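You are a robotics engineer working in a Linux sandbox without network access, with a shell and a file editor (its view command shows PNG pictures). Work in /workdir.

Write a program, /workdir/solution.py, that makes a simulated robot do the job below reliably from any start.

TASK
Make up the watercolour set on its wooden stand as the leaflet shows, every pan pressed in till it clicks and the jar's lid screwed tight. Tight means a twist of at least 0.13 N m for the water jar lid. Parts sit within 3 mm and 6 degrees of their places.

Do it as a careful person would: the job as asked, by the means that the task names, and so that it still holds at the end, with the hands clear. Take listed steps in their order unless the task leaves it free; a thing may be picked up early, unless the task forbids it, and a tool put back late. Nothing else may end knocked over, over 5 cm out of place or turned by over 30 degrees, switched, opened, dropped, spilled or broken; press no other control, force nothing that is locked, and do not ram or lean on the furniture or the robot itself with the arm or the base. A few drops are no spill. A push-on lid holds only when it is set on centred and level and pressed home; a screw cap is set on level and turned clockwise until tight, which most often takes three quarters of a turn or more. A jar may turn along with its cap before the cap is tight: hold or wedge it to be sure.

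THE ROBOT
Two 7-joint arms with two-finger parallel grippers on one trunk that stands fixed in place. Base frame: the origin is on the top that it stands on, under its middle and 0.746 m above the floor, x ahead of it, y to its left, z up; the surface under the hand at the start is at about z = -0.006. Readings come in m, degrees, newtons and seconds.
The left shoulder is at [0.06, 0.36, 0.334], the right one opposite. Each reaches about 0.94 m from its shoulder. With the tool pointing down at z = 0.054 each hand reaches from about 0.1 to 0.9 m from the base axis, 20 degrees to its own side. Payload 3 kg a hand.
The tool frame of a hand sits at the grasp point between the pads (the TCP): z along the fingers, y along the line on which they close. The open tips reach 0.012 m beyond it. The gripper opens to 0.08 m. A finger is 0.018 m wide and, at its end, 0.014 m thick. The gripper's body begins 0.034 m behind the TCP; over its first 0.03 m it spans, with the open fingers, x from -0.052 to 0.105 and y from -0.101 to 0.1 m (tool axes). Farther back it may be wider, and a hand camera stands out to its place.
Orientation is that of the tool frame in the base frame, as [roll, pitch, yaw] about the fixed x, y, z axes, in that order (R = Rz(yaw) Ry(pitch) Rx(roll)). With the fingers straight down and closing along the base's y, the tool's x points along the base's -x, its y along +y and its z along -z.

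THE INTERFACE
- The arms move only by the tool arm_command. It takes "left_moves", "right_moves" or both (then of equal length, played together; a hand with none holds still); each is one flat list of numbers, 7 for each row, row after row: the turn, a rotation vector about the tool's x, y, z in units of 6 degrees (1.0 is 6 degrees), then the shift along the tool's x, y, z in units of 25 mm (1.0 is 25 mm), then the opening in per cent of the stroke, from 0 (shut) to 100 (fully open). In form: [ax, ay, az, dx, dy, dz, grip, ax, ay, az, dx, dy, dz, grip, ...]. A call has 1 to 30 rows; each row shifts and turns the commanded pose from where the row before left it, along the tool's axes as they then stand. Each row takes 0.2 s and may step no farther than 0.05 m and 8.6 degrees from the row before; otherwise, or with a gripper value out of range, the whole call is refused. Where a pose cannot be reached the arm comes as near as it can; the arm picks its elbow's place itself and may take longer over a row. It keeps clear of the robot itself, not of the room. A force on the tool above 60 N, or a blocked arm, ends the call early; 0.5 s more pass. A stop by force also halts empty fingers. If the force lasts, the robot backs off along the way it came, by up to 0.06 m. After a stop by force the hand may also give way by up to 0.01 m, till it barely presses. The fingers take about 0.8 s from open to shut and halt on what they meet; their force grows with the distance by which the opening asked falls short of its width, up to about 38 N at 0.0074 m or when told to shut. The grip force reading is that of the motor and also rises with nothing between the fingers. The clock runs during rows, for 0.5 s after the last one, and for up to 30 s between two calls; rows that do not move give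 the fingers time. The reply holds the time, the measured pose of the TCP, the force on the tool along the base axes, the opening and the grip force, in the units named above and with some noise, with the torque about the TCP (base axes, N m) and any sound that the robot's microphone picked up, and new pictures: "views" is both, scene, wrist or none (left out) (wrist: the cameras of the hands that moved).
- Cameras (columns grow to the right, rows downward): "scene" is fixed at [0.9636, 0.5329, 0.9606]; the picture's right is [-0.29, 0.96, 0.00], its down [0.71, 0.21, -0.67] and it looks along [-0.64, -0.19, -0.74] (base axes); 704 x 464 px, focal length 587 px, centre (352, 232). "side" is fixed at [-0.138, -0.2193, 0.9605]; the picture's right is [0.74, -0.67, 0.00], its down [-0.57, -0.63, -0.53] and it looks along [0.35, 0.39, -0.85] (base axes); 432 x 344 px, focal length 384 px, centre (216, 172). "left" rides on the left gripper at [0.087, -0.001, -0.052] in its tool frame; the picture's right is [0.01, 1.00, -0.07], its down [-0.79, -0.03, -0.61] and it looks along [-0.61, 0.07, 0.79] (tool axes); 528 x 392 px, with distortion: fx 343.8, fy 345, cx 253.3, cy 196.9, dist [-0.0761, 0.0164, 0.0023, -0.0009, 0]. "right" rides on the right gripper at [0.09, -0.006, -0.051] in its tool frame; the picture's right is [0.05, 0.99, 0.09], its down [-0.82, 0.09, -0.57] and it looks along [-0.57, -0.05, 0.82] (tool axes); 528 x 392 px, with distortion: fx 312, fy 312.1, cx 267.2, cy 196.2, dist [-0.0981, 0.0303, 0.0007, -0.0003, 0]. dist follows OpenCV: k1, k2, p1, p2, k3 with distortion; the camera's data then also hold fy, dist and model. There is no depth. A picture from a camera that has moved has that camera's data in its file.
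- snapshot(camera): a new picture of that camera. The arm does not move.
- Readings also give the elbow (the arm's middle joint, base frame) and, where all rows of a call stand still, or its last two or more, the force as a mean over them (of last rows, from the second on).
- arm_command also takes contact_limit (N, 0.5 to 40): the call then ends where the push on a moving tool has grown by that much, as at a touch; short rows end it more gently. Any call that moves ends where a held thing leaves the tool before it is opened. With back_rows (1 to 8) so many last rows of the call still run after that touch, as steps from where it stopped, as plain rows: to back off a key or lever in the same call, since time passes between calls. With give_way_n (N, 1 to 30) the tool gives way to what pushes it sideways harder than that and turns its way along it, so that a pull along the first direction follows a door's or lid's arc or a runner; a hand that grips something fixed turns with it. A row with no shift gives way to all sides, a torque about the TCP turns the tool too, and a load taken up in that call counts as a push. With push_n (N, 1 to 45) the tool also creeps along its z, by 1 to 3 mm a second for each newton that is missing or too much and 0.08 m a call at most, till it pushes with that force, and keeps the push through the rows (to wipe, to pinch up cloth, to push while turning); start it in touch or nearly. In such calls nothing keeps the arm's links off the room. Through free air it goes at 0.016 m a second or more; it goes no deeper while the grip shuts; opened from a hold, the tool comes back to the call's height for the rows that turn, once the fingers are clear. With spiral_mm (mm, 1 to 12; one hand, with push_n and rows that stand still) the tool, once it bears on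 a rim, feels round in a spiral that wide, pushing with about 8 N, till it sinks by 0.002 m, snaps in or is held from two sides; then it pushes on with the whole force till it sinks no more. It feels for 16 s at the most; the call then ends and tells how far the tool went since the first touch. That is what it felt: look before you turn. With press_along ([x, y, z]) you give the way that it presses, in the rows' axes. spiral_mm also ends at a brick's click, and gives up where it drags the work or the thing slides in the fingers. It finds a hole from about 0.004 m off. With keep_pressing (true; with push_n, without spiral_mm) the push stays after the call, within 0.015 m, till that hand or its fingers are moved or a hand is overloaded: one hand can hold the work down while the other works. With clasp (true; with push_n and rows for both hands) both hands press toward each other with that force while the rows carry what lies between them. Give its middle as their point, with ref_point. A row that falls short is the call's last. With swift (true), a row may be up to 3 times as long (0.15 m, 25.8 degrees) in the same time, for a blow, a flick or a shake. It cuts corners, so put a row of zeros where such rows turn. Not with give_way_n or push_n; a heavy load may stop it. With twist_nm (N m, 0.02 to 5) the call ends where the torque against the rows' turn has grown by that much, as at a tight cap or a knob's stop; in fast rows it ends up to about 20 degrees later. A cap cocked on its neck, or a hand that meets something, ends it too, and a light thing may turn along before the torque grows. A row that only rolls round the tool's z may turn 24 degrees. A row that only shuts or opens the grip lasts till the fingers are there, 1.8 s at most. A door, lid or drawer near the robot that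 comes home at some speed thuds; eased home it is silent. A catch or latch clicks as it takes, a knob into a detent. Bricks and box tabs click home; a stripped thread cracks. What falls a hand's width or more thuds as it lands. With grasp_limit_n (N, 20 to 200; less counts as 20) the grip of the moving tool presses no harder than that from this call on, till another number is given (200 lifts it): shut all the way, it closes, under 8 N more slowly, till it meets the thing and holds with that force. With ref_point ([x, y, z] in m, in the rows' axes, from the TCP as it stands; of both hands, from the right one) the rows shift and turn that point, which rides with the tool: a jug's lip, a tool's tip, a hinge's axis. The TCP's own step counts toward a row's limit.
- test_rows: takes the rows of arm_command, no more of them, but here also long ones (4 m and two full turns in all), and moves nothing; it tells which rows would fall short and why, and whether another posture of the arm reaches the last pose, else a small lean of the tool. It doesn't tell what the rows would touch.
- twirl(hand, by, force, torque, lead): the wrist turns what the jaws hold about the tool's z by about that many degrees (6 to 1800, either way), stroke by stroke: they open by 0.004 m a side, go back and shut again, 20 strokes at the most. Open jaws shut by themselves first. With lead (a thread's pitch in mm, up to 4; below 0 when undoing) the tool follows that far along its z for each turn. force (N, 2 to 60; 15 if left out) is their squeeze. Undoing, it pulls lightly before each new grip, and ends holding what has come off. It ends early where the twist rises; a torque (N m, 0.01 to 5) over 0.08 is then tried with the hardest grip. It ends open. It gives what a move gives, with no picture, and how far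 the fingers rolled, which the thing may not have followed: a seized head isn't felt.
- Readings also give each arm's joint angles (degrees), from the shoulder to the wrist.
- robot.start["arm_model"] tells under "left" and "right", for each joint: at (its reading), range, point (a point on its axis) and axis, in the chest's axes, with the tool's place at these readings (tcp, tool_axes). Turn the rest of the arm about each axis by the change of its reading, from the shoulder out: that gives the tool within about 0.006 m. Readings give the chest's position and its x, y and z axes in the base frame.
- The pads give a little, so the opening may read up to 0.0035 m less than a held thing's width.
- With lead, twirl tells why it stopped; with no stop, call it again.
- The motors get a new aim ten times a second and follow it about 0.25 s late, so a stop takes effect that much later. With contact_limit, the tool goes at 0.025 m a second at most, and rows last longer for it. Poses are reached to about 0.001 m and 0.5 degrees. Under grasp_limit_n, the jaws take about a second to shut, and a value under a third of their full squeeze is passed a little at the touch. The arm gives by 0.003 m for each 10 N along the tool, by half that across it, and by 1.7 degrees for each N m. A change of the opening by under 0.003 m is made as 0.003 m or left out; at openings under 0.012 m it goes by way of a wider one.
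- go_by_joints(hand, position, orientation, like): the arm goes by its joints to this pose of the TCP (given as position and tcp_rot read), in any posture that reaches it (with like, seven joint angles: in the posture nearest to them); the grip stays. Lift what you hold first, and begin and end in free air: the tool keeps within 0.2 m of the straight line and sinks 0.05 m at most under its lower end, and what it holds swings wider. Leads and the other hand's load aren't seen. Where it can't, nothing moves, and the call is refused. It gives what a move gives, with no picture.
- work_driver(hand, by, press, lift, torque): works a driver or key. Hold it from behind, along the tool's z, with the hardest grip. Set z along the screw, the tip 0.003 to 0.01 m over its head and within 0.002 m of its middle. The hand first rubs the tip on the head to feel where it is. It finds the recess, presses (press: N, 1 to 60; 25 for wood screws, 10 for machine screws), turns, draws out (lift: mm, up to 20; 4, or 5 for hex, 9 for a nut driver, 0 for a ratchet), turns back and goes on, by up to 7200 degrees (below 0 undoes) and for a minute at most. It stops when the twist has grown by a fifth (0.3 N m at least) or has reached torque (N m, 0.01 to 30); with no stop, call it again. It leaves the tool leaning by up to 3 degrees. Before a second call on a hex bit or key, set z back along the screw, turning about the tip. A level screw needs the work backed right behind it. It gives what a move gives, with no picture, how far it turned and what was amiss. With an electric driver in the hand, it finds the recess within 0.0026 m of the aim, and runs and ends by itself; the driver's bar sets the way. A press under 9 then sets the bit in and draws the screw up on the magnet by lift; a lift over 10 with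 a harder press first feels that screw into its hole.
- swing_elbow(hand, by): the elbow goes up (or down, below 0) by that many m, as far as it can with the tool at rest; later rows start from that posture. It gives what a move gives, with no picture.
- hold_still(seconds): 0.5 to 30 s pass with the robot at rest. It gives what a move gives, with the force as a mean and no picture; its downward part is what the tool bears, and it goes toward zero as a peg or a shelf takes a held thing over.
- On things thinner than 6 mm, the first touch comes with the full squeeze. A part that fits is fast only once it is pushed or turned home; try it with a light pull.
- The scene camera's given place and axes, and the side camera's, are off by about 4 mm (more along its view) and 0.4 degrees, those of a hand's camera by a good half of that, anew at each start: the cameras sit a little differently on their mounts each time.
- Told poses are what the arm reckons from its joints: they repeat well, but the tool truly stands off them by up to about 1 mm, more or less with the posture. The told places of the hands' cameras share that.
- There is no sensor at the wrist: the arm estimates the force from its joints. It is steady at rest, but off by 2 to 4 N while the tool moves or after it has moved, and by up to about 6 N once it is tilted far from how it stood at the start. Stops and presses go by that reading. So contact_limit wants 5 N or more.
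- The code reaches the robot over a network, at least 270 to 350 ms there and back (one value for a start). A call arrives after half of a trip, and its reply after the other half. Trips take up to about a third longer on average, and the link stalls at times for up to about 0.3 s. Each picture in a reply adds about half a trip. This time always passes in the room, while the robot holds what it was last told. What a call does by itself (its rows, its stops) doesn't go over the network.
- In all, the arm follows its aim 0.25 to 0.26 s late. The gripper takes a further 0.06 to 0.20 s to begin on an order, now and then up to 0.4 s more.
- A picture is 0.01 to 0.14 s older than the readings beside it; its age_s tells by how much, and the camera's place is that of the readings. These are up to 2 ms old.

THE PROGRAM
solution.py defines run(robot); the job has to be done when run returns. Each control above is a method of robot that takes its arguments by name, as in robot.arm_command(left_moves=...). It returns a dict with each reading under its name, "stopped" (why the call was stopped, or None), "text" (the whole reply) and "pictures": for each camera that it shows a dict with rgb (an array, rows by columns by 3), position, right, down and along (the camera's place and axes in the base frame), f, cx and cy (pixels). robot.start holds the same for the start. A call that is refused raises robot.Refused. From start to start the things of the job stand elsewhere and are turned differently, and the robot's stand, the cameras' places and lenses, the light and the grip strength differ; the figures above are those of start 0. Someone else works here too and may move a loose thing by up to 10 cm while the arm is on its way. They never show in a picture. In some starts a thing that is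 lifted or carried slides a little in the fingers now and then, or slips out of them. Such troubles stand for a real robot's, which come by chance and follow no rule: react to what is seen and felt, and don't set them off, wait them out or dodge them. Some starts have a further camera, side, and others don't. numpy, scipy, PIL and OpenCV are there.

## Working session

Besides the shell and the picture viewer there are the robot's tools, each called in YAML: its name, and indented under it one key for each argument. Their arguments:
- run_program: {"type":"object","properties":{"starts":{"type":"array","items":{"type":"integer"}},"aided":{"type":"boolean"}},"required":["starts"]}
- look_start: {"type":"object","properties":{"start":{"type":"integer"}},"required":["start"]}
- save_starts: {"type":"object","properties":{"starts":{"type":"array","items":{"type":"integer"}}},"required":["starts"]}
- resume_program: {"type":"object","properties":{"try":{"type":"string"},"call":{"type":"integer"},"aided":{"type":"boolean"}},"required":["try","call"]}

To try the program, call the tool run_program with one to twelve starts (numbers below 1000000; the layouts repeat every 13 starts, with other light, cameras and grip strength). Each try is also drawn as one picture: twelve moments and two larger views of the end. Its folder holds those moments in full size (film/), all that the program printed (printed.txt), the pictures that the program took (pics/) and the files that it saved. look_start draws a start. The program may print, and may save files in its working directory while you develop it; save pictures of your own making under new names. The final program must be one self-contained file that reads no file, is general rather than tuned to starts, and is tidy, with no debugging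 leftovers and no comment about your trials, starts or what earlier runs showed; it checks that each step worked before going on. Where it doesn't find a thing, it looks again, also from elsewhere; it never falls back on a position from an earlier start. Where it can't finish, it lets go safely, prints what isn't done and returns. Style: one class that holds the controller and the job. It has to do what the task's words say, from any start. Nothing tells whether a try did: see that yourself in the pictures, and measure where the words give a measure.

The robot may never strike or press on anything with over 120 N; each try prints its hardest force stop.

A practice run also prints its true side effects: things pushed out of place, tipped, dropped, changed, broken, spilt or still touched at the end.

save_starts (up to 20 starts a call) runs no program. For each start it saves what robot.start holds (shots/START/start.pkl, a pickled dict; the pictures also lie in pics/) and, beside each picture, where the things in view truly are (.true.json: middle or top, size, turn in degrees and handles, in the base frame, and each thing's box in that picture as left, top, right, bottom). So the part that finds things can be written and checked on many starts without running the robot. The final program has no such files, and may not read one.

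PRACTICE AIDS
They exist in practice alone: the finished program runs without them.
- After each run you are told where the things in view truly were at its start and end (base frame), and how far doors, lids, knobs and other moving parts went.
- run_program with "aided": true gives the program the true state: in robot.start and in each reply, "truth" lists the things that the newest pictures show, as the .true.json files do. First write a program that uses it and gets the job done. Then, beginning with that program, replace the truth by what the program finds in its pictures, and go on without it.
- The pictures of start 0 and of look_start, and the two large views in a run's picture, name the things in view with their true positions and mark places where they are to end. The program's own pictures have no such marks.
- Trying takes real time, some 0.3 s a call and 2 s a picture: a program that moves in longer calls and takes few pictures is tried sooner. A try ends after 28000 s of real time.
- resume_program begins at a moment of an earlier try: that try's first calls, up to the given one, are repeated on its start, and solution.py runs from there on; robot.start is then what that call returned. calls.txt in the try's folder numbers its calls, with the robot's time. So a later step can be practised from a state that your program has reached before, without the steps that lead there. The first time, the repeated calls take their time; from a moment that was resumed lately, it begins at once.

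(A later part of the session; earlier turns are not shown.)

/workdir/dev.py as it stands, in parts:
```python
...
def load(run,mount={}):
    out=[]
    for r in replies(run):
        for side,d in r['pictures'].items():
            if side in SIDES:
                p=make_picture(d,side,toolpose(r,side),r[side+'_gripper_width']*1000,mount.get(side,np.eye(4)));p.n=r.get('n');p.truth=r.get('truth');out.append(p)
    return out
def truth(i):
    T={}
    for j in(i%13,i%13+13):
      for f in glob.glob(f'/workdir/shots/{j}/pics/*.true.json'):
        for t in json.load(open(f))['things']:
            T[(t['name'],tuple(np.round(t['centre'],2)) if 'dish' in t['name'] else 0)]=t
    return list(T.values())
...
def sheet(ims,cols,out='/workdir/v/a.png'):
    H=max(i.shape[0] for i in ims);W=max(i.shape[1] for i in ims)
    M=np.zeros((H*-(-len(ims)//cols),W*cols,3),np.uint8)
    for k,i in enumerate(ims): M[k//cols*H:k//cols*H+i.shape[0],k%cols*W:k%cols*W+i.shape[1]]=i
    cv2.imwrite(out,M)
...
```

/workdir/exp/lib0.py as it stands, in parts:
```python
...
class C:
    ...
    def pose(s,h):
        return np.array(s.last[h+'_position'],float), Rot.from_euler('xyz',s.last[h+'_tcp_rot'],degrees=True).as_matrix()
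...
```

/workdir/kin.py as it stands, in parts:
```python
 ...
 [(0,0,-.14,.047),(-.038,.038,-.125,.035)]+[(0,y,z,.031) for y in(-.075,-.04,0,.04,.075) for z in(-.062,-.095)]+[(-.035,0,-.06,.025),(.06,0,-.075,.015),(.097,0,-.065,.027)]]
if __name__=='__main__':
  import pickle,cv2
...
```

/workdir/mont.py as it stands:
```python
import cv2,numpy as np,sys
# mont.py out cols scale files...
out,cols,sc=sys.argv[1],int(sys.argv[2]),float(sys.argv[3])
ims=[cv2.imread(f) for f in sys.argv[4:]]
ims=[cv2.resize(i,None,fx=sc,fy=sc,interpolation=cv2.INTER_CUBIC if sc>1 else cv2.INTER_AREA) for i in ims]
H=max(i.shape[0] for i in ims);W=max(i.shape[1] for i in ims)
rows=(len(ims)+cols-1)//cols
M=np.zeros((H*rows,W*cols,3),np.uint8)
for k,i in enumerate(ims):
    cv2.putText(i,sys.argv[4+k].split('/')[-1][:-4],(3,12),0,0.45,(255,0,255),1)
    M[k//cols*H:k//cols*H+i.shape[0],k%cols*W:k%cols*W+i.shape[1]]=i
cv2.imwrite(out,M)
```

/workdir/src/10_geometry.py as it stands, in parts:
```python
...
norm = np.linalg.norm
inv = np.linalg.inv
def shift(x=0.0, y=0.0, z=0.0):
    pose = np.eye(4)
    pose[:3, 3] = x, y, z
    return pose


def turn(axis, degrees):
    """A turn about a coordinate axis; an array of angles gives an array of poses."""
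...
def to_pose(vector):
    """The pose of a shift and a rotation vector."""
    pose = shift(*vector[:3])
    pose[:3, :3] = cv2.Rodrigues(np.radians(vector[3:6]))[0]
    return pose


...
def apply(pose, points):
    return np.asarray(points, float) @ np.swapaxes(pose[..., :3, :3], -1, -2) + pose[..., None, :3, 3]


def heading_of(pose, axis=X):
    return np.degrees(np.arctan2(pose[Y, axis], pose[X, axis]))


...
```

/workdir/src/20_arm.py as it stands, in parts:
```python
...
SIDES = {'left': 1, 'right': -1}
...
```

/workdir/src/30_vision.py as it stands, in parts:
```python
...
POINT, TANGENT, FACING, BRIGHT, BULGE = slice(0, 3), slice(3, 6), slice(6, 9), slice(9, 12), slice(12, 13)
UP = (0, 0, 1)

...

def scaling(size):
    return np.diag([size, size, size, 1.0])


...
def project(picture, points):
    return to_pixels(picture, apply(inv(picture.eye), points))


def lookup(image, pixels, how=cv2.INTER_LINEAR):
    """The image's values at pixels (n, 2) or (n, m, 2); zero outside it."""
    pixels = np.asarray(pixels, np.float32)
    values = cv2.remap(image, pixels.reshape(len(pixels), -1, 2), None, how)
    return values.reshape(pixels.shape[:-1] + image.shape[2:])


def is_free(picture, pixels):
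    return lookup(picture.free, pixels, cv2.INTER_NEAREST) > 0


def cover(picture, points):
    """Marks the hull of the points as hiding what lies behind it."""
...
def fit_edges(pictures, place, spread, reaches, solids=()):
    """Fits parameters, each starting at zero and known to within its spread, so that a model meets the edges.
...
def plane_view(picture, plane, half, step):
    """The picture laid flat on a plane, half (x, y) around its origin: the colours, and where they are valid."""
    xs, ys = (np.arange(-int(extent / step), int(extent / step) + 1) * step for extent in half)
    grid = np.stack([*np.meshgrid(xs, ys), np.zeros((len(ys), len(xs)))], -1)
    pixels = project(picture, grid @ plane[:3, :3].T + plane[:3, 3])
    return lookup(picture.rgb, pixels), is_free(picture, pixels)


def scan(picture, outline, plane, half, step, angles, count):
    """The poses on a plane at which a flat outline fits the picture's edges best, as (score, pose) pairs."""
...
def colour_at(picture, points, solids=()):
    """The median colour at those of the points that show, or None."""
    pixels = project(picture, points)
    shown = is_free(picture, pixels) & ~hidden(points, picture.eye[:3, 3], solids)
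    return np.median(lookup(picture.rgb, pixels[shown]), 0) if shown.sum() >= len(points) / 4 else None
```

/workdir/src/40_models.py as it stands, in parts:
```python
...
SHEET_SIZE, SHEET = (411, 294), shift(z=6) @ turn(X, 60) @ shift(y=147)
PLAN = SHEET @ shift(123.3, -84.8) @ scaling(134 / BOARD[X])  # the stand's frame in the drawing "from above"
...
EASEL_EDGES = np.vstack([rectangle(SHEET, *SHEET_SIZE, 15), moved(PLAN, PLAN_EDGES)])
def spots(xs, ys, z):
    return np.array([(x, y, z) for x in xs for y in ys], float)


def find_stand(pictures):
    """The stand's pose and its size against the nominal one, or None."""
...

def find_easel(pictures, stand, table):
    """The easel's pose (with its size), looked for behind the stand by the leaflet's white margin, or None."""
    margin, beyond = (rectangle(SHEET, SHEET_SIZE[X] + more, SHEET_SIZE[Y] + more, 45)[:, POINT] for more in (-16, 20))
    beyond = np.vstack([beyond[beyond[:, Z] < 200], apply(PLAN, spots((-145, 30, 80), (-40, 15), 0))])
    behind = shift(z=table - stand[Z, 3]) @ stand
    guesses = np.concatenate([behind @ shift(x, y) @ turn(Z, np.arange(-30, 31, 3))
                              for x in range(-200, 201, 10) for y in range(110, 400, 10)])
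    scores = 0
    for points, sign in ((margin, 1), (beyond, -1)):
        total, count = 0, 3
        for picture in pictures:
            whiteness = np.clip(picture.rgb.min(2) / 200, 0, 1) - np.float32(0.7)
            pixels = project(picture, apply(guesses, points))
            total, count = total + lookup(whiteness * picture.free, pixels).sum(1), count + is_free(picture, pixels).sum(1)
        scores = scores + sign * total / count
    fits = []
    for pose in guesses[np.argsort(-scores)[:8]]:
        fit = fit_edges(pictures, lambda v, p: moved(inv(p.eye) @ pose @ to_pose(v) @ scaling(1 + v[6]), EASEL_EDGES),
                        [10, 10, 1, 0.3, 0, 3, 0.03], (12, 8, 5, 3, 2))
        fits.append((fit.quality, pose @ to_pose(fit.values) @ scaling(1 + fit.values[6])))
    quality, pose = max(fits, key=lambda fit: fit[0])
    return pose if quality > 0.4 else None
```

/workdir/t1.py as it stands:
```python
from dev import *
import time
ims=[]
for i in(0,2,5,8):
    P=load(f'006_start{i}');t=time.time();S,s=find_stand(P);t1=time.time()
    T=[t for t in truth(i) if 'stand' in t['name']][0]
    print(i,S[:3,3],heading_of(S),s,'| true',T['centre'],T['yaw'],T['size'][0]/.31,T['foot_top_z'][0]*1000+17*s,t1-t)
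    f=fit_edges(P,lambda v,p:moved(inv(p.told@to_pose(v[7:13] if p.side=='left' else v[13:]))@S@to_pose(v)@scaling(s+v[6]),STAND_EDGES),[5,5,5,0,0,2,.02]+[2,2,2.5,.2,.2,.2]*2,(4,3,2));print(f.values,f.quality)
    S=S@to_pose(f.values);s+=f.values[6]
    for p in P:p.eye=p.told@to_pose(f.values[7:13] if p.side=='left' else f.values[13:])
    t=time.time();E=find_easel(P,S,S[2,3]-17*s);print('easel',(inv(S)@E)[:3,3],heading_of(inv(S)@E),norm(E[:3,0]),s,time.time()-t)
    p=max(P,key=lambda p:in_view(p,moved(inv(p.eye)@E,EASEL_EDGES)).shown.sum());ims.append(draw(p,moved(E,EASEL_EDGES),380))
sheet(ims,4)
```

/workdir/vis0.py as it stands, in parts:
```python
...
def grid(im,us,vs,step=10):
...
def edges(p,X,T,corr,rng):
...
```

```bash
cd /workdir && cat > t2.py <<'E'
import json,glob
for L in range(13):
  for i in (L,L+13,L+26,L+39):
    T={}
    for f in glob.glob(f'shots/{i}/pics/*.true.json'):
        for t in json.load(open(f))['things']: T[t['name']]=t
    if T: print(i,*[f"{k[-6:]} {t['centre']} {t['yaw']:.0f} {t.get('size',[0])[0]}" for k,t in sorted(T.items()) if any(w in k for w in('stand','eraser','jar'))],[k for k,t in T.items() if t['tilt']>10])
E
python t2.py | awk 'NR<=9 || (NR>=25 && NR<=28)'; python t2.py | grep -v '\[\]$'
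```

```text
0 eraser [0.318, -0.064, 0.002] 20 0.022 er jar [0.113, -0.09, 0.017] -96 0.043  stand [0.308, 0.179, 0.01] -92 0.315 []
13 eraser [0.318, -0.064, 0.002] 20 0.022 er jar [0.113, -0.09, 0.017] -96 0.043  stand [0.308, 0.179, 0.01] -92 0.315 []
26 eraser [0.318, -0.064, 0.002] 20 0.022 er jar [0.113, -0.09, 0.017] -96 0.043  stand [0.308, 0.179, 0.01] -92 0.315 []
1 eraser [0.327, -0.389, 0.001] -22 0.023 er jar [0.269, -0.572, 0.016] -54 0.044  stand [0.342, -0.155, 0.009] -87 0.322 []
14 eraser [0.327, -0.389, 0.001] -22 0.023 er jar [0.269, -0.572, 0.016] -54 0.044  stand [0.342, -0.155, 0.009] -87 0.322 []
27 eraser [0.327, -0.389, 0.001] -22 0.023 er jar [0.269, -0.572, 0.016] -54 0.044  stand [0.342, -0.155, 0.009] -87 0.322 []
2 eraser [0.344, -0.386, 0.008] 12 0.023 er jar [0.218, -0.552, 0.023] -60 0.044  stand [0.282, -0.175, 0.016] -87 0.325 []
15 eraser [0.344, -0.386, 0.008] 12 0.023 er jar [0.218, -0.552, 0.023] -60 0.044  stand [0.282, -0.175, 0.016] -87 0.325 []
28 eraser [0.344, -0.386, 0.008] 12 0.023 er jar [0.218, -0.552, 0.023] -60 0.044  stand [0.282, -0.175, 0.016] -87 0.325 []
8 eraser [0.145, -0.003, -0.001] -53 0.021 er jar [-0.089, 0.03, 0.013] -162 0.041  stand [0.253, 0.217, 0.006] -135 0.301 []
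21 eraser [0.145, -0.003, -0.001] -53 0.021 er jar [-0.089, 0.03, 0.013] -162 0.041  stand [0.253, 0.217, 0.006] -135 0.301 []
34 eraser [0.145, -0.003, -0.001] -53 0.021 er jar [-0.089, 0.03, 0.013] -162 0.041  stand [0.253, 0.217, 0.006] -135 0.301 []
47 eraser [0.145, -0.003, -0.001] -53 0.021 er jar [-0.089, 0.03, 0.013] -162 0.041  stand [0.253, 0.217, 0.006] -135 0.301 []
```

```bash
cd /workdir && python - <<'E'
s=open('src/30_vision.py').read()
a=s.index("UP = (0, 0, 1)"); b=s.index("def scaling")
s=s[:a]+'''ANY, UP, DOWN, INWARD, OUTWARD = (0, 0, 0), (0, 0, 1), (0, 0, -1), (-1, 0, 0), (1, 0, 0)


def edge(start, end, count, bright=ANY, facing=UP, bulge=0.0):
    way = np.subtract(end, start)
    shares = 0.06 + 0.88 * (np.arange(count) + 0.5) / count
    return np.array([np.r_[start + share * way, way / norm(way), facing, bright, bulge] for share in shares])


def moved(pose, edges):
    """The edge model in another frame; the pose may also scale it."""
    size = norm(pose[:3, X])
    directions = edges[:, 3:12].reshape(-1, 3, 3) @ pose[:3, :3].T / size
    return np.c_[apply(pose, edges[:, POINT]), directions.reshape(-1, 9), edges[:, BULGE] * size]


def rectangle(pose, length, width, spacing, bright=ANY, facing=UP):
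    """A rectangle's edges in the pose's xy plane."""
    return moved(pose, np.vstack([
        moved(turn(Z, angle), edge((a / 2, -b / 2, 0), (a / 2, b / 2, 0), int(b / spacing) + 1, bright, facing))
        for angle, a, b in ((0, length, width), (90, width, length), (180, length, width), (270, width, length))]))


def circle(pose, radius, count, bright=ANY, facing=UP):
    sample = edge((radius, -1, 0), (radius, 1, 0), 1, bright, facing)
    return np.vstack([moved(pose @ turn(Z, 360 * i / count), sample) for i in range(count)])


def posts(length, width, low, high, count):
    """The upright edges of a box, once for each face that shows them."""
    return np.vstack([edge((x * length / 2, y * width / 2, low), (x * length / 2, y * width / 2, high), count, ANY, facing)
                      for x in (-1, 1) for y in (-1, 1) for facing in ((x, 0, 0), (0, y, 0))])


def shaft(height, profile, spacing):
    """The outline of a round shaft along x, with a profile of (x, radius) pairs."""
    xs, radii = np.transpose(profile)
    return np.vstack([edge((x - 1, 0, height), (x + 1, 0, height), 1, ANY, ANY, sign * np.interp(x, xs, radii))
                      for x in np.arange(xs[0] + 2, xs[-1], spacing) for sign in (-1, 1)])


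'''+s[b:]
open('src/30_vision.py','w').write(s)
s=open('src/40_models.py').read()
s=s.replace("8, -1)","8, OUTWARD)").replace("24, -1)","24, OUTWARD)").replace("7, -1)","7, OUTWARD)").replace("15, -1)","15, OUTWARD)")
s=s.replace('''    guesses = np.concatenate([behind @ shift(x, y) @ turn(Z, np.arange(-30, 31, 3))
                              for x in range(-200, 201, 10) for y in range(110, 400, 10)])''','''    guesses = np.concatenate([behind @ shift(x, y) @ turn(Z, np.arange(-24, 25, 3)) @ scaling(size)
                              for x in range(-200, 201, 12) for y in range(110, 350, 10) for size in (0.9, 0.97, 1.04, 1.11)])''')
open('src/40_models.py','w').write(s)
E
python t1.py
```

```text
0 [306.36 179.27  11.26] -91.62917860862545 1.0069549532968023 | true [0.308, 0.179, 0.01] -92.0 1.0161290322580645 11.118234206045639 3.9857935905456543
[ 0.03  1.01  0.66  0.    0.   -0.24  0.01  0.62  0.63 -2.96 -0.2   0.02  0.25  1.33  0.56  4.01  0.07 -0.02 -0.35] 0.9932840832773674Traceback (most recent call last):
  File "/workdir/t1.py", line 11, in <module>
    t=time.time();E=find_easel(P,S,S[2,3]-17*s);print('easel',(inv(S)@E)[:3,3],heading_of(inv(S)@E),norm(E[:3,0]),s,time.time()-t)
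                    ~~~~~~~~~~^^^^^^^^^^^^^^^^^
  File "<string>", line 481, in find_easel
  File "<string>", line 283, in lookup
cv2.error: OpenCV(4.12.0) /io/opencv/modules/imgproc/src/imgwarp.cpp:1713: error: (-215:Assertion failed) dst.cols < SHRT_MAX && dst.rows < SHRT_MAX && src.cols < SHRT_MAX && src.rows < SHRT_MAX in function 'remap'
```

View /workdir/v/a.png

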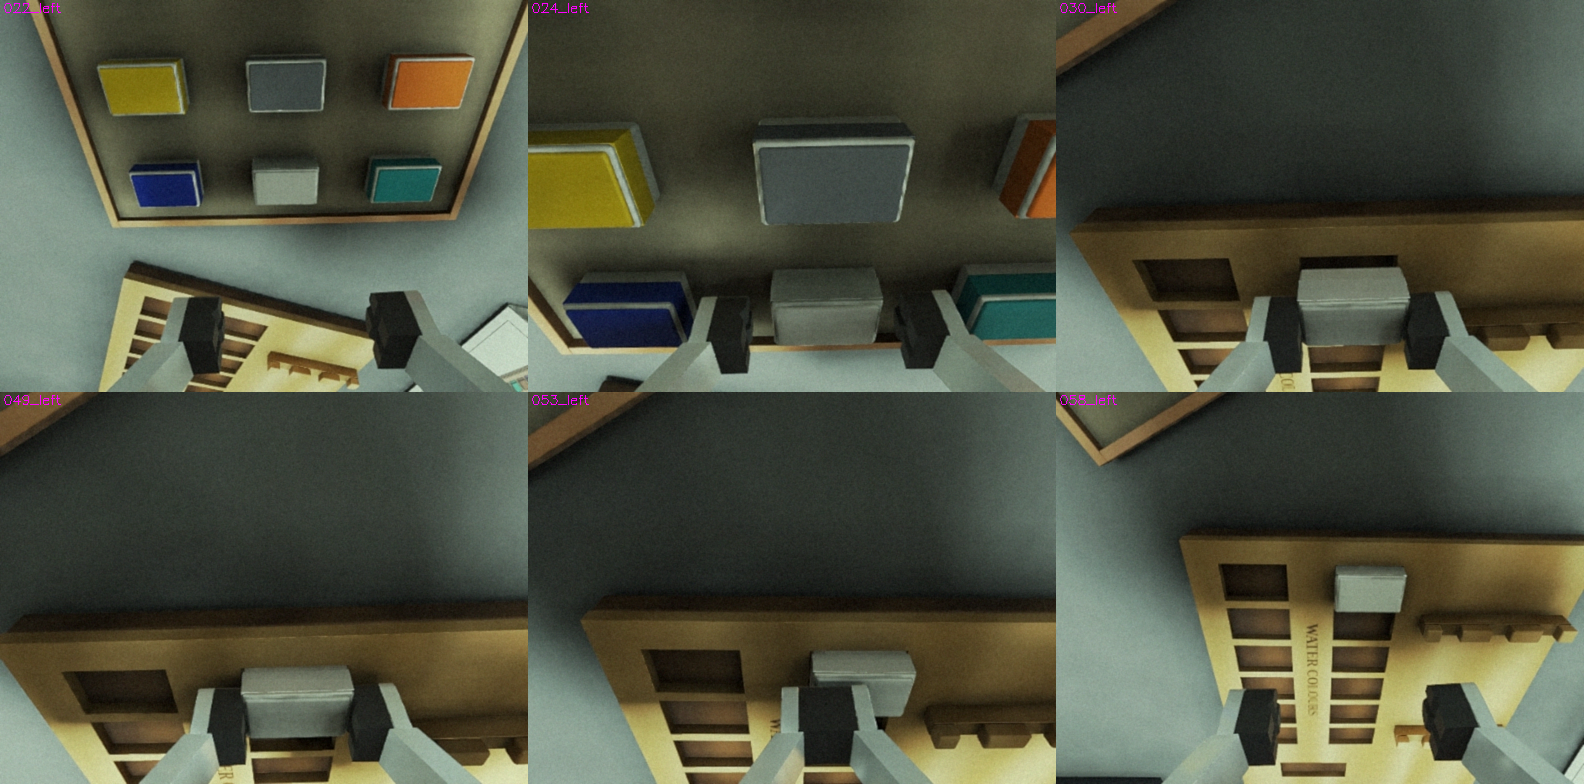

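```bash
cd /workdir && python - <<'E'
s=open('src/40_models.py').read()
a=s.index("def find_easel")
s=s[:a]+'''def find_easel(pictures, stand, table):
    """The easel's pose (with its size), looked for behind the stand by the leaflet's white margin, or None."""
    margin, beyond = (rectangle(SHEET, SHEET_SIZE[X] + more, SHEET_SIZE[Y] + more, 45)[:, POINT] for more in (-16, 20))
    beyond = np.vstack([beyond[beyond[:, Z] < 200], apply(PLAN, spots((-145, 30, 80), (-40, 15), 0))])
    behind = shift(z=table - stand[Z, 3]) @ stand
    places = np.concatenate([behind @ shift(x, y) @ turn(Z, np.arange(-27, 28, 3))
                             for x in range(-220, 201, 12) for y in range(100, 370, 10)])

    def whiteness(points):
        total, count = 0, 3
        for picture in pictures:
            pixels = project(picture, points)
            total += lookup((np.clip(picture.rgb.min(2) / 200, 0, 1) - 0.7) * picture.free, pixels).sum(1)
            count += is_free(picture, pixels).sum(1)
        return total / count

    fits = []
    for size in (0.88, 0.95, 1.02, 1.09, 1.16):
        guesses = places @ scaling(size)
        for pose in guesses[np.argsort(whiteness(apply(guesses, beyond)) - whiteness(apply(guesses, margin)))[:4]]:
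            fit = fit_edges(pictures, lambda v, p: moved(inv(p.eye) @ pose @ to_pose(v) @ scaling(1 + v[6]), EASEL_EDGES),
                            [10, 10, 1, 0.3, 0, 3, 0.03], (12, 8, 5, 3, 2))
            fits.append((fit.quality, pose @ to_pose(fit.values) @ scaling(1 + fit.values[6])))
    quality, pose = max(fits, key=lambda fit: fit[0])
    print(np.array([f[0] for f in fits]))
    return pose if quality > 0.4 else None


'''
open('src/40_models.py','w').write(s)
E
python t1.py
```

```text
0 [306.36 179.27  11.26] -91.62917860862545 1.0069549532968023 | true [0.308, 0.179, 0.01] -92.0 1.0161290322580645 11.118234206045639 3.9729487895965576
[ 0.03  1.01  0.66  0.    0.   -0.24  0.01  0.62  0.63 -2.96 -0.2   0.02  0.25  1.33  0.56  4.01  0.07 -0.02 -0.35] 0.9932840832773674
[0.72 0.72 0.46 0.62 1.   1.   1.   1.   1.   1.   1.   1.   1.   1.   0.64 1.   0.54 0.63 1.   0.47]
easel [-73.75 166.47 -17.47] 1.6664355018010852 1.003941556540295 1.012592372477458 4.4024529457092285
2 [ 280.3  -173.89   19.69] -86.4098274305299 1.0476402047405513 | true [0.282, -0.175, 0.016] -87.0 1.0483870967741935 17.809883480589374 3.75896954536438
[ 0.64  1.35 -1.68  0.    0.   -0.22  0.    1.11  1.67  1.92 -0.08  0.04  0.05 -0.22  1.14  0.34  0.09 -0.08  0.04] 0.9889705882352942
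[0.54 0.45 0.45 0.44 0.52 0.51 0.57 0.57 0.8  0.81 0.74 0.81 0.97 0.97 0.97 0.97 0.97 0.79 0.97 0.97]
easel [-67.9  180.61 -18.13] 0.3409278748871695 1.1026929521104272 1.0516551679261126 4.224453687667847
5 [ 243.1  -156.58   10.02] -92.14701299736542 1.0275173805097177 | true [0.243, -0.157, 0.007] -92.0 1.032258064516129 8.467795468665201 3.766282796859741
[-0.61  0.5  -1.43  0.    0.    0.08  0.01  3.79 -1.68 -2.72  0.01 -0.05  0.1   0.65  1.42 -1.78  0.08 -0.08 -0.1 ] 0.9994739610731194
[0.78 0.48 0.78 0.45 0.98 0.98 0.98 0.98 0.81 0.33 0.98 0.98 0.54 0.39 0.98 0.58 0.47 0.51 0.51 0.47]
easel [-105.54  213.92  -17.87] 8.507947816256845 0.9586625282641077 1.0358813204801907 4.128368377685547
8 [250.56 215.98  11.4 ] -134.63514051834207 0.9735432881793296 | true [0.253, 0.217, 0.006] -135.0 0.9709677419354839 7.550235899048602 3.839280605316162
[-0.61  0.4  -1.07  0.    0.   -0.3  -0.    0.48  1.39  2.57  0.14 -0.05  0.16  3.09  0.73  4.33  0.1   0.3   0.06] 0.9979152189020153
[0.53 0.69 0.66 0.64 1.   0.68 1.   1.   1.   1.   1.   1.   1.   1.   1.   1.   1.   1.   1.   1.  ]
easel [-123.03  196.27  -16.11] -1.6546846875823848 1.0606673682515315 0.9709630359719956 4.126208066940308
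```

```bash
cd /workdir && sed -i '/print(np.array(\[f\[0\]/d' src/40_models.py && python mont.py v/a.png 3 1 runs/004_start1/pics/0{34,36,39,42,44}_right.png runs/004_start1/pics/026_left.png; cat m3.py | head -30
```

```text
from dev import *
x,C=pickle.load(open('fit1.pkl','rb'));ML=to_pose(x[23:29]);s=1.038
STAND=np.vstack([rectangle(shift(-132+26.5*i,v),21.8,32.8,9,-1) for i in range(6) for v in(-12,-68)]+[rectangle(shift(50,-40),23.2,53.2,8,-1),rectangle(shift(116,63),43.1,43.1,8,-1),circle(shift(116,-5),24.6,20,-1),circle(shift(116,-67),24.6,20,-1)])
d=json.load(open('runs/003_start1/pics/017_right.json'));d['rgb']=cv2.imread('runs/003_start1/pics/017_right.png')[...,::-1]
p=make_picture(d,'right',shift(z=9999),80,np.eye(4));S=shift(*x[:3])@turn(Z,x[3])@scaling(s)
f=fit_edges([p],lambda v,p:moved(inv(p.told@to_pose(v))@S,STAND),[2,2,2,.2,.2,.2],[5,3,2,2]);print(f);MR=to_pose(f.values)
pickle.dump(dict(left=ML,right=MR),open('mount1.pkl','wb'))
P=load('004_start1',dict(left=ML,right=MR));P5=load('005_start1',dict(left=ML))
z0=x[2]-17*s;ims=[]
def go(name,pics,pose,model,d0,sp=2,re=[8,5,3,2,2],show=2):
    E=lambda v:moved(pose@shift(v[0],v[1])@turn(Z,v[2])@scaling(s),model(*(d0+v[3:])))
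    v0=fit_edges(pics,lambda v,p:moved(inv(p.eye),E(np.r_[v,0*np.array(d0)])),[9,9,9],re).values
    pose=pose@shift(v0[0],v0[1])@turn(Z,v0[2])
    f=fit_edges(pics,lambda v,p:moved(inv(p.eye),E(v)),[5,5,5]+[sp]*len(d0),re[1:]);print(name,pose[:3,3],f.values[:3],d0+f.values[3:],round(f.quality,2))
    ims.extend(draw(p,E(f.values),260) for p in pics[:show])
OUT=(1,0,0)
go('jar',P[12:15],shift(269,-572,z0)@turn(Z,-54),lambda w,h,ro,ri,H:np.vstack([rectangle(shift(z=h),w,w,5),circle(shift(z=H),ro,24),circle(shift(z=H),ri,24,-1)]),[42,35,17,13.5,45])
u=np.r_[(np.array([338.5,130])-P[12].centre)/P[12].focal,1];r=P[12].eye[:3,:3]@u;L=P[12].eye[:3,3]+r*(5-P[12].eye[2,3])/r[2]
go('lid',P[12:15]+[P[3]],shift(L[0],L[1],z0),lambda r,h,r0,h0:np.vstack([circle(shift(z=h),r,32),circle(shift(z=h0),r0,32,0,OUT)]),[19.5,12,19.5,0])
go('dish',[P[0],P[3],p],shift(204,-336,z0),lambda r,h:circle(shift(z=h),r,32,1),[24,18],show=1)
go('eraser',[P[14],P[0],P[3],P[7]],shift(327,-389,z0)@turn(Z,-22),lambda a,b,h:rectangle(shift(z=h),a,b,4,1),[22,52,16],show=1)
def pan(a,b,h,a2,b2,h2,t,lo,bot,w=21,l=32):
    return np.vstack([rectangle(shift(z=h),a,b,3,-1),rectangle(shift(z=h2),a2,b2,3,1)]+[moved(turn(Z,k),edge((p/2,-q/2,z),(p/2,q/2,z),8,OUT,(0,0,br))) for k,p,q in((0,w,l),(90,l,w),(180,w,l),(270,l,w)) for z,br in((t,1),(lo,-1),(bot,1))])
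D=[18.6,29.3,15,21,31.6,13.6,13,5.5,0.5]
go('grey',[P5[0],P5[1],P[9]],shift(269.7,156.2,z0+7*s)@turn(Z,-63),pan,D,1,[4,3,2,2])
go('red',[P5[6],P5[7],P[9]],shift(247,201,z0+7*s)@turn(Z,-63),pan,D,1,[4,3,2,2])
go('orange',[P5[12],P5[13],P[9],P5[0]],shift(326,184,z0+7*s)@turn(Z,-63),pan,D,1,[4,3,2,2])
sheet(ims,6)
# easel corners by triangulation
def ray(n,uv):
```

View /workdir/v/a.png

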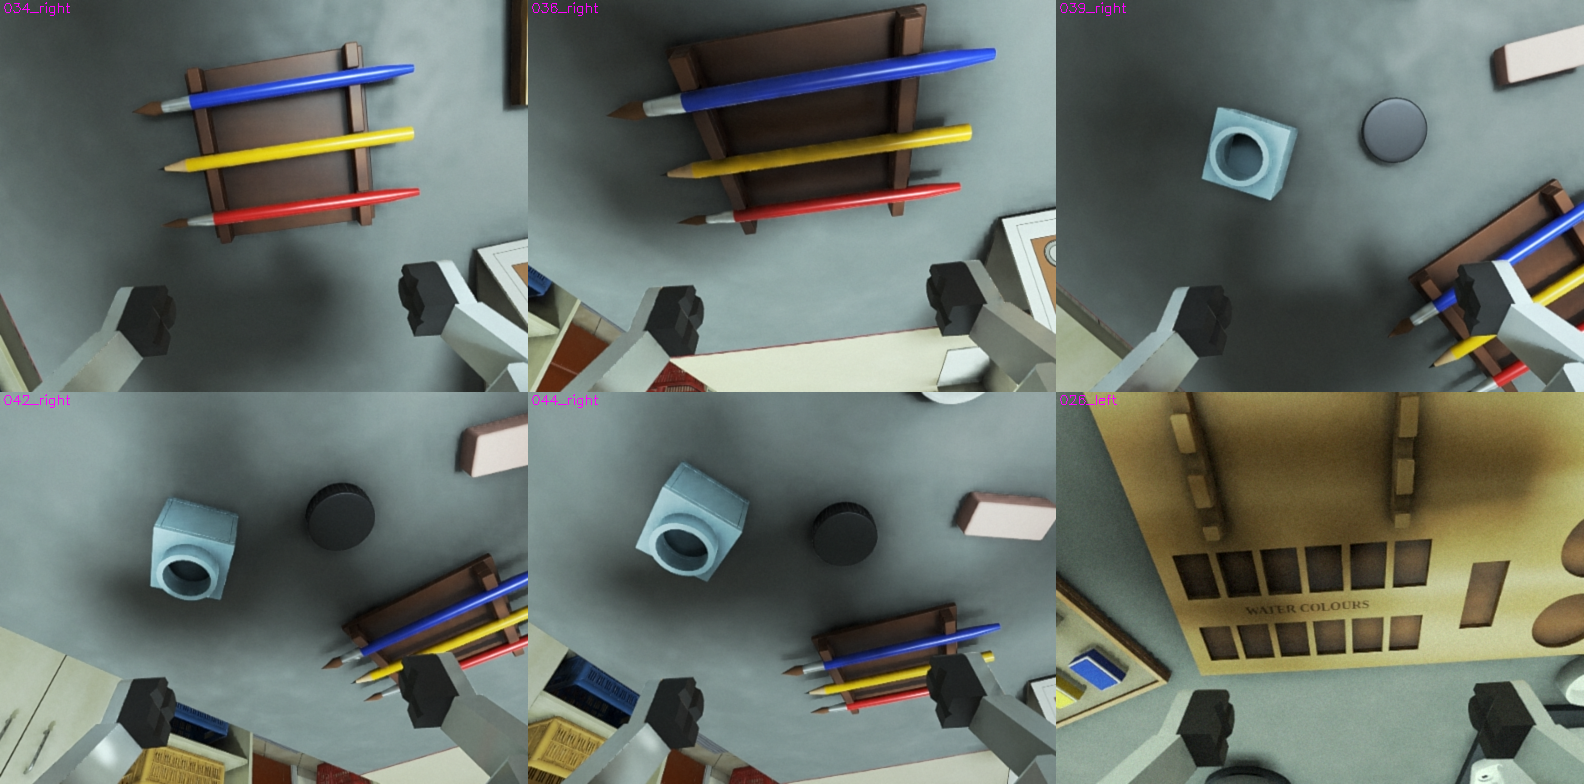

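```bash
cd /workdir && cat > src/45_parts.py <<'E'
# ---------------------------------------------------------------- the loose parts

def make_kind(name, extent, top, outline, edges, paint, symmetry, tips, floor=0.0):
    """A kind of part, described standing on z = 0 and kept in a frame at its middle.

    The outline, at the height top, serves to find it, the edges to locate it from close by, and the paint spots to
    tell its colour. It is the same again after a turn by symmetry. The fingertips hold it down to the height tips,
    and it is first looked for on a floor that high above the table.
    """
    middle = shift(z=-extent[Z] / 2)
    return Record(name=name, half=np.divide(extent, 2), top=top - extent[Z] / 2, edges=moved(middle, np.vstack(edges)),
                  outline=moved(shift(z=top) @ middle, np.vstack(outline)), paint=apply(middle, paint),
                  symmetry=symmetry, round=symmetry < 90, long=symmetry == 360, tips=tips, floor=floor)


def make_stick(name, profile, paint_end):
    ends = [edge((x, -2, 0), (x, 2, 0), 2) for x in (profile[0][0], paint_end)]
    return make_kind(name, (184, 9, 9), 4.5, [shaft(0, profile, 9)] + ends,
                     [shaft(4.5, profile, 4), moved(shift(z=8.6), ends[1])], spots(range(-60, 51, 5), (-2, 0, 2), 6),
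                     360, 0.5, RACK_FLOOR)


FLAT = np.eye(4)
PAN = make_kind('pan', (21, 32, 14.5), 14, [rectangle(FLAT, 20, 31, 4)], [
    rectangle(shift(z=14.2), 18.6, 29.8, 4, OUTWARD, (0.7, 0, 0.7)), rectangle(shift(z=13.6), 21.3, 32.4, 2.5, INWARD),
    rectangle(shift(z=5.3), 21.3, 32.4, 4, DOWN, OUTWARD), rectangle(shift(z=0.8), 21, 32, 4, ANY, OUTWARD),
    posts(21, 32, 2, 12, 2)], spots((-5, 0, 5), (-10, -5, 0, 5, 10), 14.3), 180, 6.5, TRAY_FLOOR)
ERASER = make_kind('eraser', (22, 52, 16), 15.3, [rectangle(FLAT, 21.5, 51.5, 4)], [
    rectangle(shift(z=15.3), 21.5, 51.5, 3), rectangle(shift(z=0.8), 22, 52, 4, ANY, OUTWARD), posts(21.5, 51.5, 2, 14, 2)],
    spots((-6, 0, 6), range(-20, 21, 8), 16), 180, 6.5)
DISH = make_kind('dish', (48.2, 48.2, 18), 17.6, [circle(FLAT, 24.2, 40)], [
    circle(shift(z=17.6), 24.2, 48, INWARD), circle(shift(z=0.5), 24, 36, UP, OUTWARD)],
    spots(range(-14, 15, 7), range(-14, 15, 7), 17), 15, 7)
JAR = make_kind('jar', (42.2, 42.2, 45), 34.7, [rectangle(FLAT, 42.2, 42.2, 4)], [
    rectangle(shift(z=34.7), 42.2, 42.2, 5), circle(shift(z=45), 16, 24, INWARD), circle(shift(z=45), 12.6, 24, OUTWARD),
    rectangle(shift(z=0.5), 42, 42, 5, ANY, OUTWARD), posts(42, 42, 2, 33, 4)],
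    np.vstack([spots((-17, 17), (-17, 17), 35), circle(shift(z=45), 14.3, 12)[:, POINT]]), 90, 20)
LID = make_kind('lid', (40, 40, 12.3), 12.3, [circle(FLAT, 19.6, 36)], [
    circle(shift(z=12.3), 19.6, 48), circle(shift(z=0.3), 20.2, 36, DOWN, OUTWARD)],
    spots(range(-12, 13, 6), range(-12, 13, 6), 12.3), 15, 2.5)
PENCIL = make_stick('pencil', [(-84.8, 4.4), (67, 4.4), (87, 0.5)], 67.2)
BRUSH = make_stick('brush', [(-88, 2.6), (-62, 4.5), (55, 4.5), (73, 3.2), (79, 3.9), (93, 0.5)], 55.5)


def resized(kind, size):
    return Record(**{**vars(kind), 'edges': moved(scaling(size), kind.edges), 'outline': moved(scaling(size), kind.outline),
                     **{name: getattr(kind, name) * size for name in ('half', 'top', 'paint', 'tips', 'floor')}})


def fit_pose(pictures, edges, pose, spread, reaches, solids=()):
    """Fits a model's pose, known to within a spread of shifts and turns along its own axes."""
    fit = fit_edges(pictures, lambda v, p: moved(inv(p.eye) @ pose @ to_pose(v), edges), spread, reaches, solids)
    fit.pose = pose @ to_pose(fit.values)
    return fit


def sightings(picture, kind, floor, count):
    """Where the picture shows something of the kind's outline on a floor of that height: fits, with their colour."""
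    eye = picture.eye
    distance = (floor + kind.half[Z] + kind.top - eye[Z, 3]) / eye[Z, Z]
    plane = shift(*(eye[:3, 3] + eye[:3, Z] * distance)) @ turn(Z, heading_of(eye))
    angles = [0] if kind.round else np.arange(0, kind.symmetry, min(6, 0.3 * distance / kind.half.max()))
    found = []
    for _, pose in scan(picture, kind.outline, plane, (0.85 * distance, 0.65 * distance), distance / 280, angles, count):
        fit = fit_pose([picture], kind.outline, pose @ shift(z=-kind.top), (3, 3, 3, 0, 0, 4), (3, 2))
        fit.colour = colour_at(picture, apply(fit.pose, kind.paint))
        if fit.quality > 0.4 and fit.colour is not None:
            found.append(fit)
    return found


E
cat > t3.py <<'E'
from dev import *
import time,sys,os
def scene(run):
    P=load(run); fn=f'runs/{run}/cache.pkl'
    fn='v/'+run+'.pkl'
    if not os.path.exists(fn):
        S,s=find_stand(P[:6])
        f=fit_edges(P,lambda v,p:moved(inv(p.told@to_pose(v[7:13] if p.side=='left' else v[13:]))@S@to_pose(v)@scaling(s+v[6]),STAND_EDGES),[5,5,5,0,0,2,.02]+[2,2,2.5,.2,.2,.2]*2,(8,4,3,2))
        S=S@to_pose(f.values);s+=f.values[6];M=dict(left=to_pose(f.values[7:13]),right=to_pose(f.values[13:]))
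        for p in P:p.eye=p.told@M[p.side]
        pickle.dump((S,s,M,find_easel(P[:6],S,S[2,3]-17*s)),open(fn,'wb'))
    S,s,M,E=pickle.load(open(fn,'rb'))
    for p in P:p.eye=p.told@M[p.side]
    return P,S,s,E
if __name__=='__main__':
  P,S,s,E=scene(sys.argv[1]);ims=[]
  for p in P:
    cover(p,apply(E@SHEET,rectangle(FLAT,*SHEET_SIZE,20)[:,:3]));cover(p,apply(S@scaling(s),PLAN_EDGES[:,:3]))
    im=p.rgb[...,::-1].astype(np.uint8).copy()
    for k,c in((PAN,(0,255,0)),(ERASER,(255,0,255)),(DISH,(255,0,0)),(JAR,(255,255,0)),(LID,(0,0,255)),(PENCIL,(0,255,255)),(BRUSH,(0,128,255))):
        k=resized(k,s);t=time.time()
        for f in sightings(p,k,S[2,3]-17*s+k.floor,20 if k.name=='pan' else 6):
            g=fit_pose([p],k.edges,f.pose,(2,2,2,0,0,3),(3,2))
            if f.quality<.7:continue
            for q in project(p,apply(f.pose,k.outline[:,:3])): cv2.circle(im,tuple(q.round().astype(int)),0,c,-1)
            cv2.putText(im,f'{f.quality*99:.0f} {g.quality*99:.0f}',tuple(q.round().astype(int)),0,.35,c)
        if p is P[0]:print(k.name,time.time()-t)
    ims.append(im)
  sheet(ims,3)
E
python t3.py 006_start5
```

```text
pan 0.2000739574432373
eraser 0.14049696922302246
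dish 0.07034492492675781
jar 0.11412572860717773
lid 0.06706666946411133
pencil 0.5415558815002441
brush 0.5408129692077637
```

View /workdir/v/a.png

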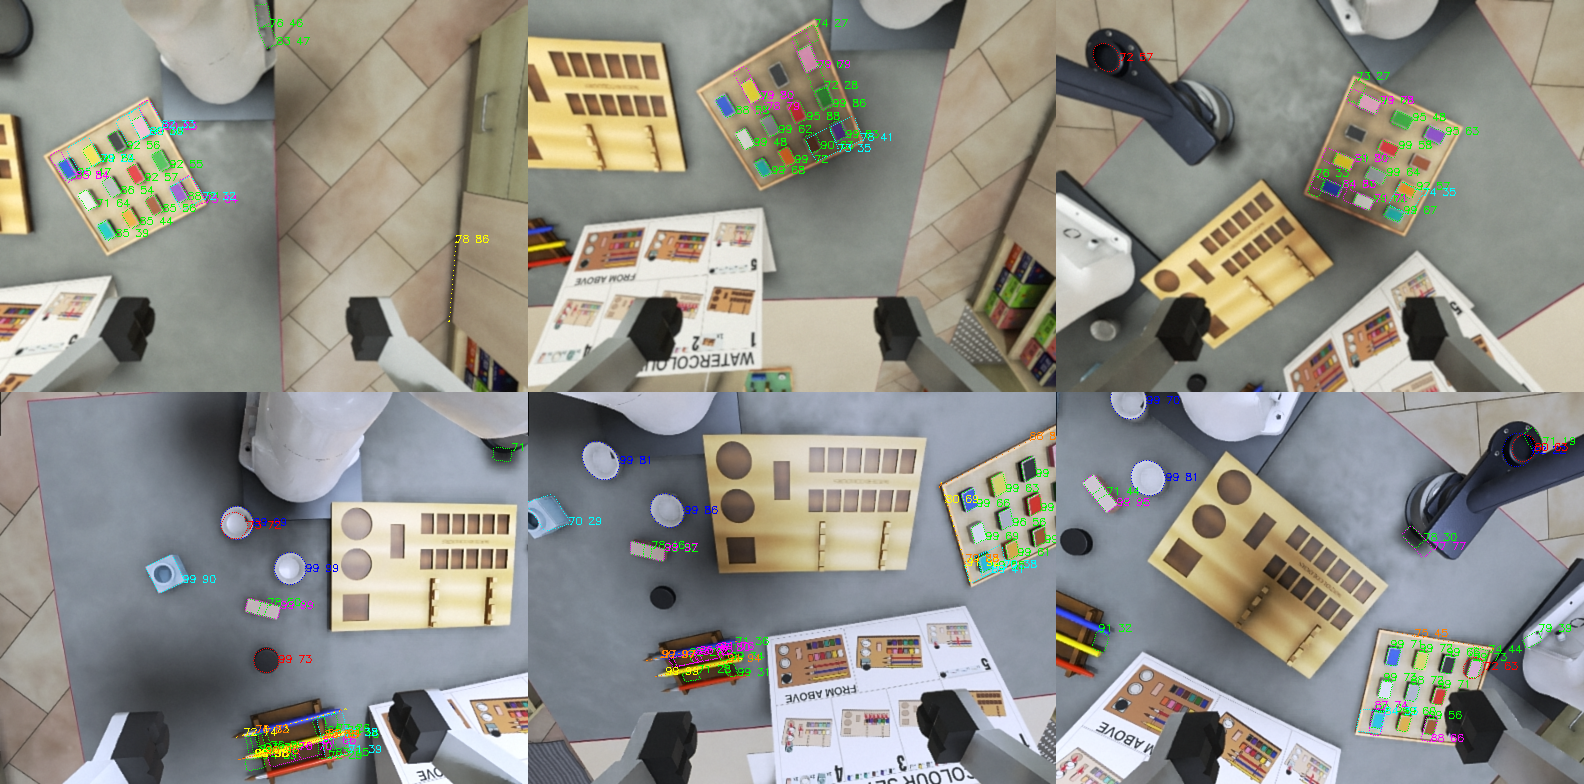

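```bash
cd /workdir && cat > src/45_parts.py <<'E'
# ---------------------------------------------------------------- the loose parts

def make_kind(name, extent, outline, foot, edges, paint, symmetry, tips, floor=0.0):
    """A kind of part, described standing on z = 0 and kept in a frame at its middle.

    Its top's outline and its foot serve to find it, the edges to locate it from close by and the paint spots to
    tell its colour. It is the same again after a turn by symmetry. The fingertips hold it down to the height tips,
    and it is first looked for on a floor that high above the table.
    """
    middle = shift(z=-extent[Z] / 2)
    return Record(name=name, half=np.divide(extent, 2), outline=moved(middle, outline), paint=apply(middle, paint),
                  contour=moved(middle, np.vstack([outline] + foot)), edges=moved(middle, np.vstack(edges)),
                  symmetry=symmetry, round=symmetry < 90, long=symmetry == 360, tips=tips, floor=floor)


def make_stick(name, profile, paint_end):
    ends = [edge((x, -2, 4.5), (x, 2, 4.5), 3) for x in (profile[0][0], paint_end)]
    return make_kind(name, (184, 9, 9), np.vstack([shaft(4.5, profile, 9)] + ends), [],
                     [shaft(4.5, profile, 4), moved(shift(z=4.1), ends[1]), moved(shift(z=profile[0][1] - 0.5), ends[0])],
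                     spots(range(-80, 51, 5), (-1, 1), 5), 360, 0.5, RACK_FLOOR)


SKYLINE = (-0.9, 0, 0.44)  # the facing of a top edge that only shows against the background
PAN = make_kind(
    'pan', (21, 32, 14.5), rectangle(shift(z=14), 20, 31, 4, ANY, SKYLINE),
    [rectangle(shift(z=5.3), 21.3, 32.4, 4, ANY, OUTWARD)],
    [rectangle(shift(z=14.2), 18.6, 29.8, 4, OUTWARD, (0.7, 0, 0.7)), rectangle(shift(z=13.6), 21.3, 32.4, 2.5, INWARD),
     rectangle(shift(z=5.3), 21.3, 32.4, 4, DOWN, OUTWARD), rectangle(shift(z=0.8), 21, 32, 4, ANY, OUTWARD),
     posts(21, 32, 2, 12, 2)],
    spots((-6, 0, 6), range(-10, 11, 5), 14.3), 180, 6.5, TRAY_FLOOR)
ERASER = make_kind(
    'eraser', (22, 52, 16), rectangle(shift(z=15.3), 21.5, 51.5, 4), [],
    [rectangle(shift(z=15.3), 21.5, 51.5, 3), rectangle(shift(z=0.8), 22, 52, 4, ANY, OUTWARD), posts(21.5, 51.5, 2, 14, 2)],
    spots((-6, 0, 6), range(-21, 22, 7), 16), 180, 6.5)
DISH = make_kind(
    'dish', (48.2, 48.2, 18), circle(shift(z=17.6), 24.2, 40, INWARD), [],
    [circle(shift(z=17.6), 24.2, 48, INWARD), circle(shift(z=0.5), 24, 36, UP, OUTWARD)],
    spots(range(-14, 15, 7), range(-14, 15, 7), 17), 15, 7)
JAR = make_kind(
    'jar', (42.2, 42.2, 45), rectangle(shift(z=34.7), 42.2, 42.2, 5, ANY, SKYLINE),
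    [rectangle(shift(z=0.5), 42, 42, 5, ANY, OUTWARD), circle(shift(z=45), 12.6, 20, OUTWARD)],
    [rectangle(shift(z=34.7), 42.2, 42.2, 5), circle(shift(z=45), 16, 24, INWARD), circle(shift(z=45), 12.6, 24, OUTWARD),
     rectangle(shift(z=0.5), 42, 42, 5, ANY, OUTWARD), posts(42, 42, 2, 33, 4)],
    np.vstack([spots((-16, 16), (-16, 16), 35), circle(shift(z=42), 16, 12)[:, POINT]]), 90, 20)
LID = make_kind(
    'lid', (40, 40, 12.3), circle(shift(z=12.3), 19.6, 36, ANY, SKYLINE), [circle(shift(z=0.3), 20.2, 36, DOWN, OUTWARD)],
    [circle(shift(z=12.3), 19.6, 60, ANY, SKYLINE), circle(shift(z=0.3), 20.2, 60, DOWN, OUTWARD)],
    spots(range(-12, 13, 6), range(-12, 13, 6), 12.3), 15, 2.5)
PENCIL = make_stick('pencil', [(-84.8, 4.4), (67, 4.4), (87, 0.5)], 67.2)
BRUSH = make_stick('brush', [(-88, 2.6), (-62, 4.5), (55, 4.5), (73, 3.2), (79, 3.9), (93, 0.5)], 55.5)


def resized(kind, size):
    changes = {name: moved(scaling(size), getattr(kind, name)) for name in ('outline', 'contour', 'edges')}
    changes.update({name: getattr(kind, name) * size for name in ('half', 'paint', 'tips', 'floor')})
    return Record(**{**vars(kind), **changes})


def fit_pose(pictures, edges, pose, spread, reaches, solids=()):
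    """Fits a model's pose, known to within a spread of shifts and turns along its own axes."""
    fit = fit_edges(pictures, lambda v, p: moved(inv(p.eye) @ pose @ to_pose(v), edges), spread, reaches, solids)
    fit.pose = pose @ to_pose(fit.values)
    return fit


def sightings(picture, kind, floor, count):
    """Where the picture shows something of the kind's shape on a floor of that height, as fits."""
    eye, top = picture.eye, kind.outline[0, Z]
    distance = (floor + kind.half[Z] + top - eye[Z, 3]) / eye[Z, Z]
    plane = shift(*(eye[:3, 3] + eye[:3, Z] * distance)) @ turn(Z, heading_of(eye))
    angles = [0] if kind.round else np.arange(0, kind.symmetry, min(6, 0.4 * distance / kind.half.max()))
    peaks = scan(picture, kind.outline, plane, (0.85 * distance, 0.65 * distance), distance / 280, angles, count)
    return [fit_pose([picture], kind.contour, pose @ shift(z=-top), (3, 3, 3, 0, 0, 4), (5, 3, 2)) for _, pose in peaks]


E
cat > t4.py <<'E'
from t3 import *
names='blue yellow black pink white grey red green teal orange brown purple'.split()
out={}
for i in (0,2,5,8):
    P,S,s,E=scene(f'006_start{i}');T={t['name']:t for t in truth(i)};z0=S[2,3]-17*s
    b,y,w=(np.array(T[n+' paint pan']['centre'])*1000 for n in('blue','pink','teal'))
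    for side in SIDES:
        Q=[p for p in P if p.side==side]
        ring=apply(S@scaling(s),rectangle(shift(z=-17),370,260,10)[:,:3])
        tab=np.median([c for p in Q if (c:=colour_at(p,ring)) is not None],0)
        pap=[c for p in Q if (c:=colour_at(p,apply(E,rectangle(SHEET,395,278,10)[:,:3]))) is not None]
        print(i,side,'table',tab,tab/tab.mean(),'paper',*[c/c.mean() for c in pap[:1]])
        for p in Q:
            things=[(n,PAN,shift(*(b+(y-b)*(k%4)/3+(w-b)*(k//4)/2))@turn(Z,T['blue paint pan']['yaw'])) for k,n in enumerate(names)]
            things+=[(n,k,shift(*np.array(T[n]['centre'])*1000)@turn(Z,T[n]['yaw'])) for n,k in(('block eraser',ERASER),('mixing dish',DISH),('square water jar',JAR),('yellow sketching pencil',PENCIL),('blue wash brush',BRUSH),('red round brush',BRUSH))]
            for n,k,pose in things:
                c=colour_at(p,apply(pose,k.paint))
                if c is not None: out.setdefault(n,[]).append(c/tab*tab.mean())
M=np.zeros((len(out)*22,26*30,3),np.uint8)
for r,(n,c) in enumerate(out.items()):
    print(n,np.median(c,0).round(),len(c))
    for k,x in enumerate(c): M[r*22:r*22+21,k*30:k*30+29]=x[::-1].clip(0,255)
cv2.imwrite('v/a.png',M)
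P,S,s,E=scene('006_start0')
from vis0 import grid
ims=[]
for p,y in((P[3],-360),(P[0],360)):
  a=plane_view(p,shift(100,y,0),(120,120),.6)[0][::-1,:,::-1].astype(np.uint8).copy();grid(a,100+np.arange(-200,201)*.6,y-np.arange(-200,201)*.6,20);ims.append(a)
sheet([M[:,:600]]+ims,3)
E
python t4.py
```

```text
0 left table [107.42 107.94 114.45] [0.98 0.98 1.04] paper [1.03 0.97 0.99]
0 right table [134.05 143.39 142.57] [0.96 1.02 1.02] paper
2 left table [101.51 114.17 121.74] [0.9  1.02 1.08] paper [0.95 1.02 1.03]
2 right table [ 95.44 100.81 113.99] [0.92 0.97 1.1 ] paper [0.97 0.99 1.04]Traceback (most recent call last):
  File "/workdir/t4.py", line 6, in <module>
    b,y,w=(np.array(T[n+' paint pan']['centre'])*1000 for n in('blue','pink','teal'))
    ^^^^^
  File "/workdir/t4.py", line 6, in <genexpr>
    b,y,w=(np.array(T[n+' paint pan']['centre'])*1000 for n in('blue','pink','teal'))
                    ~^^^^^^^^^^^^^^^^
KeyError: 'teal paint pan'
```

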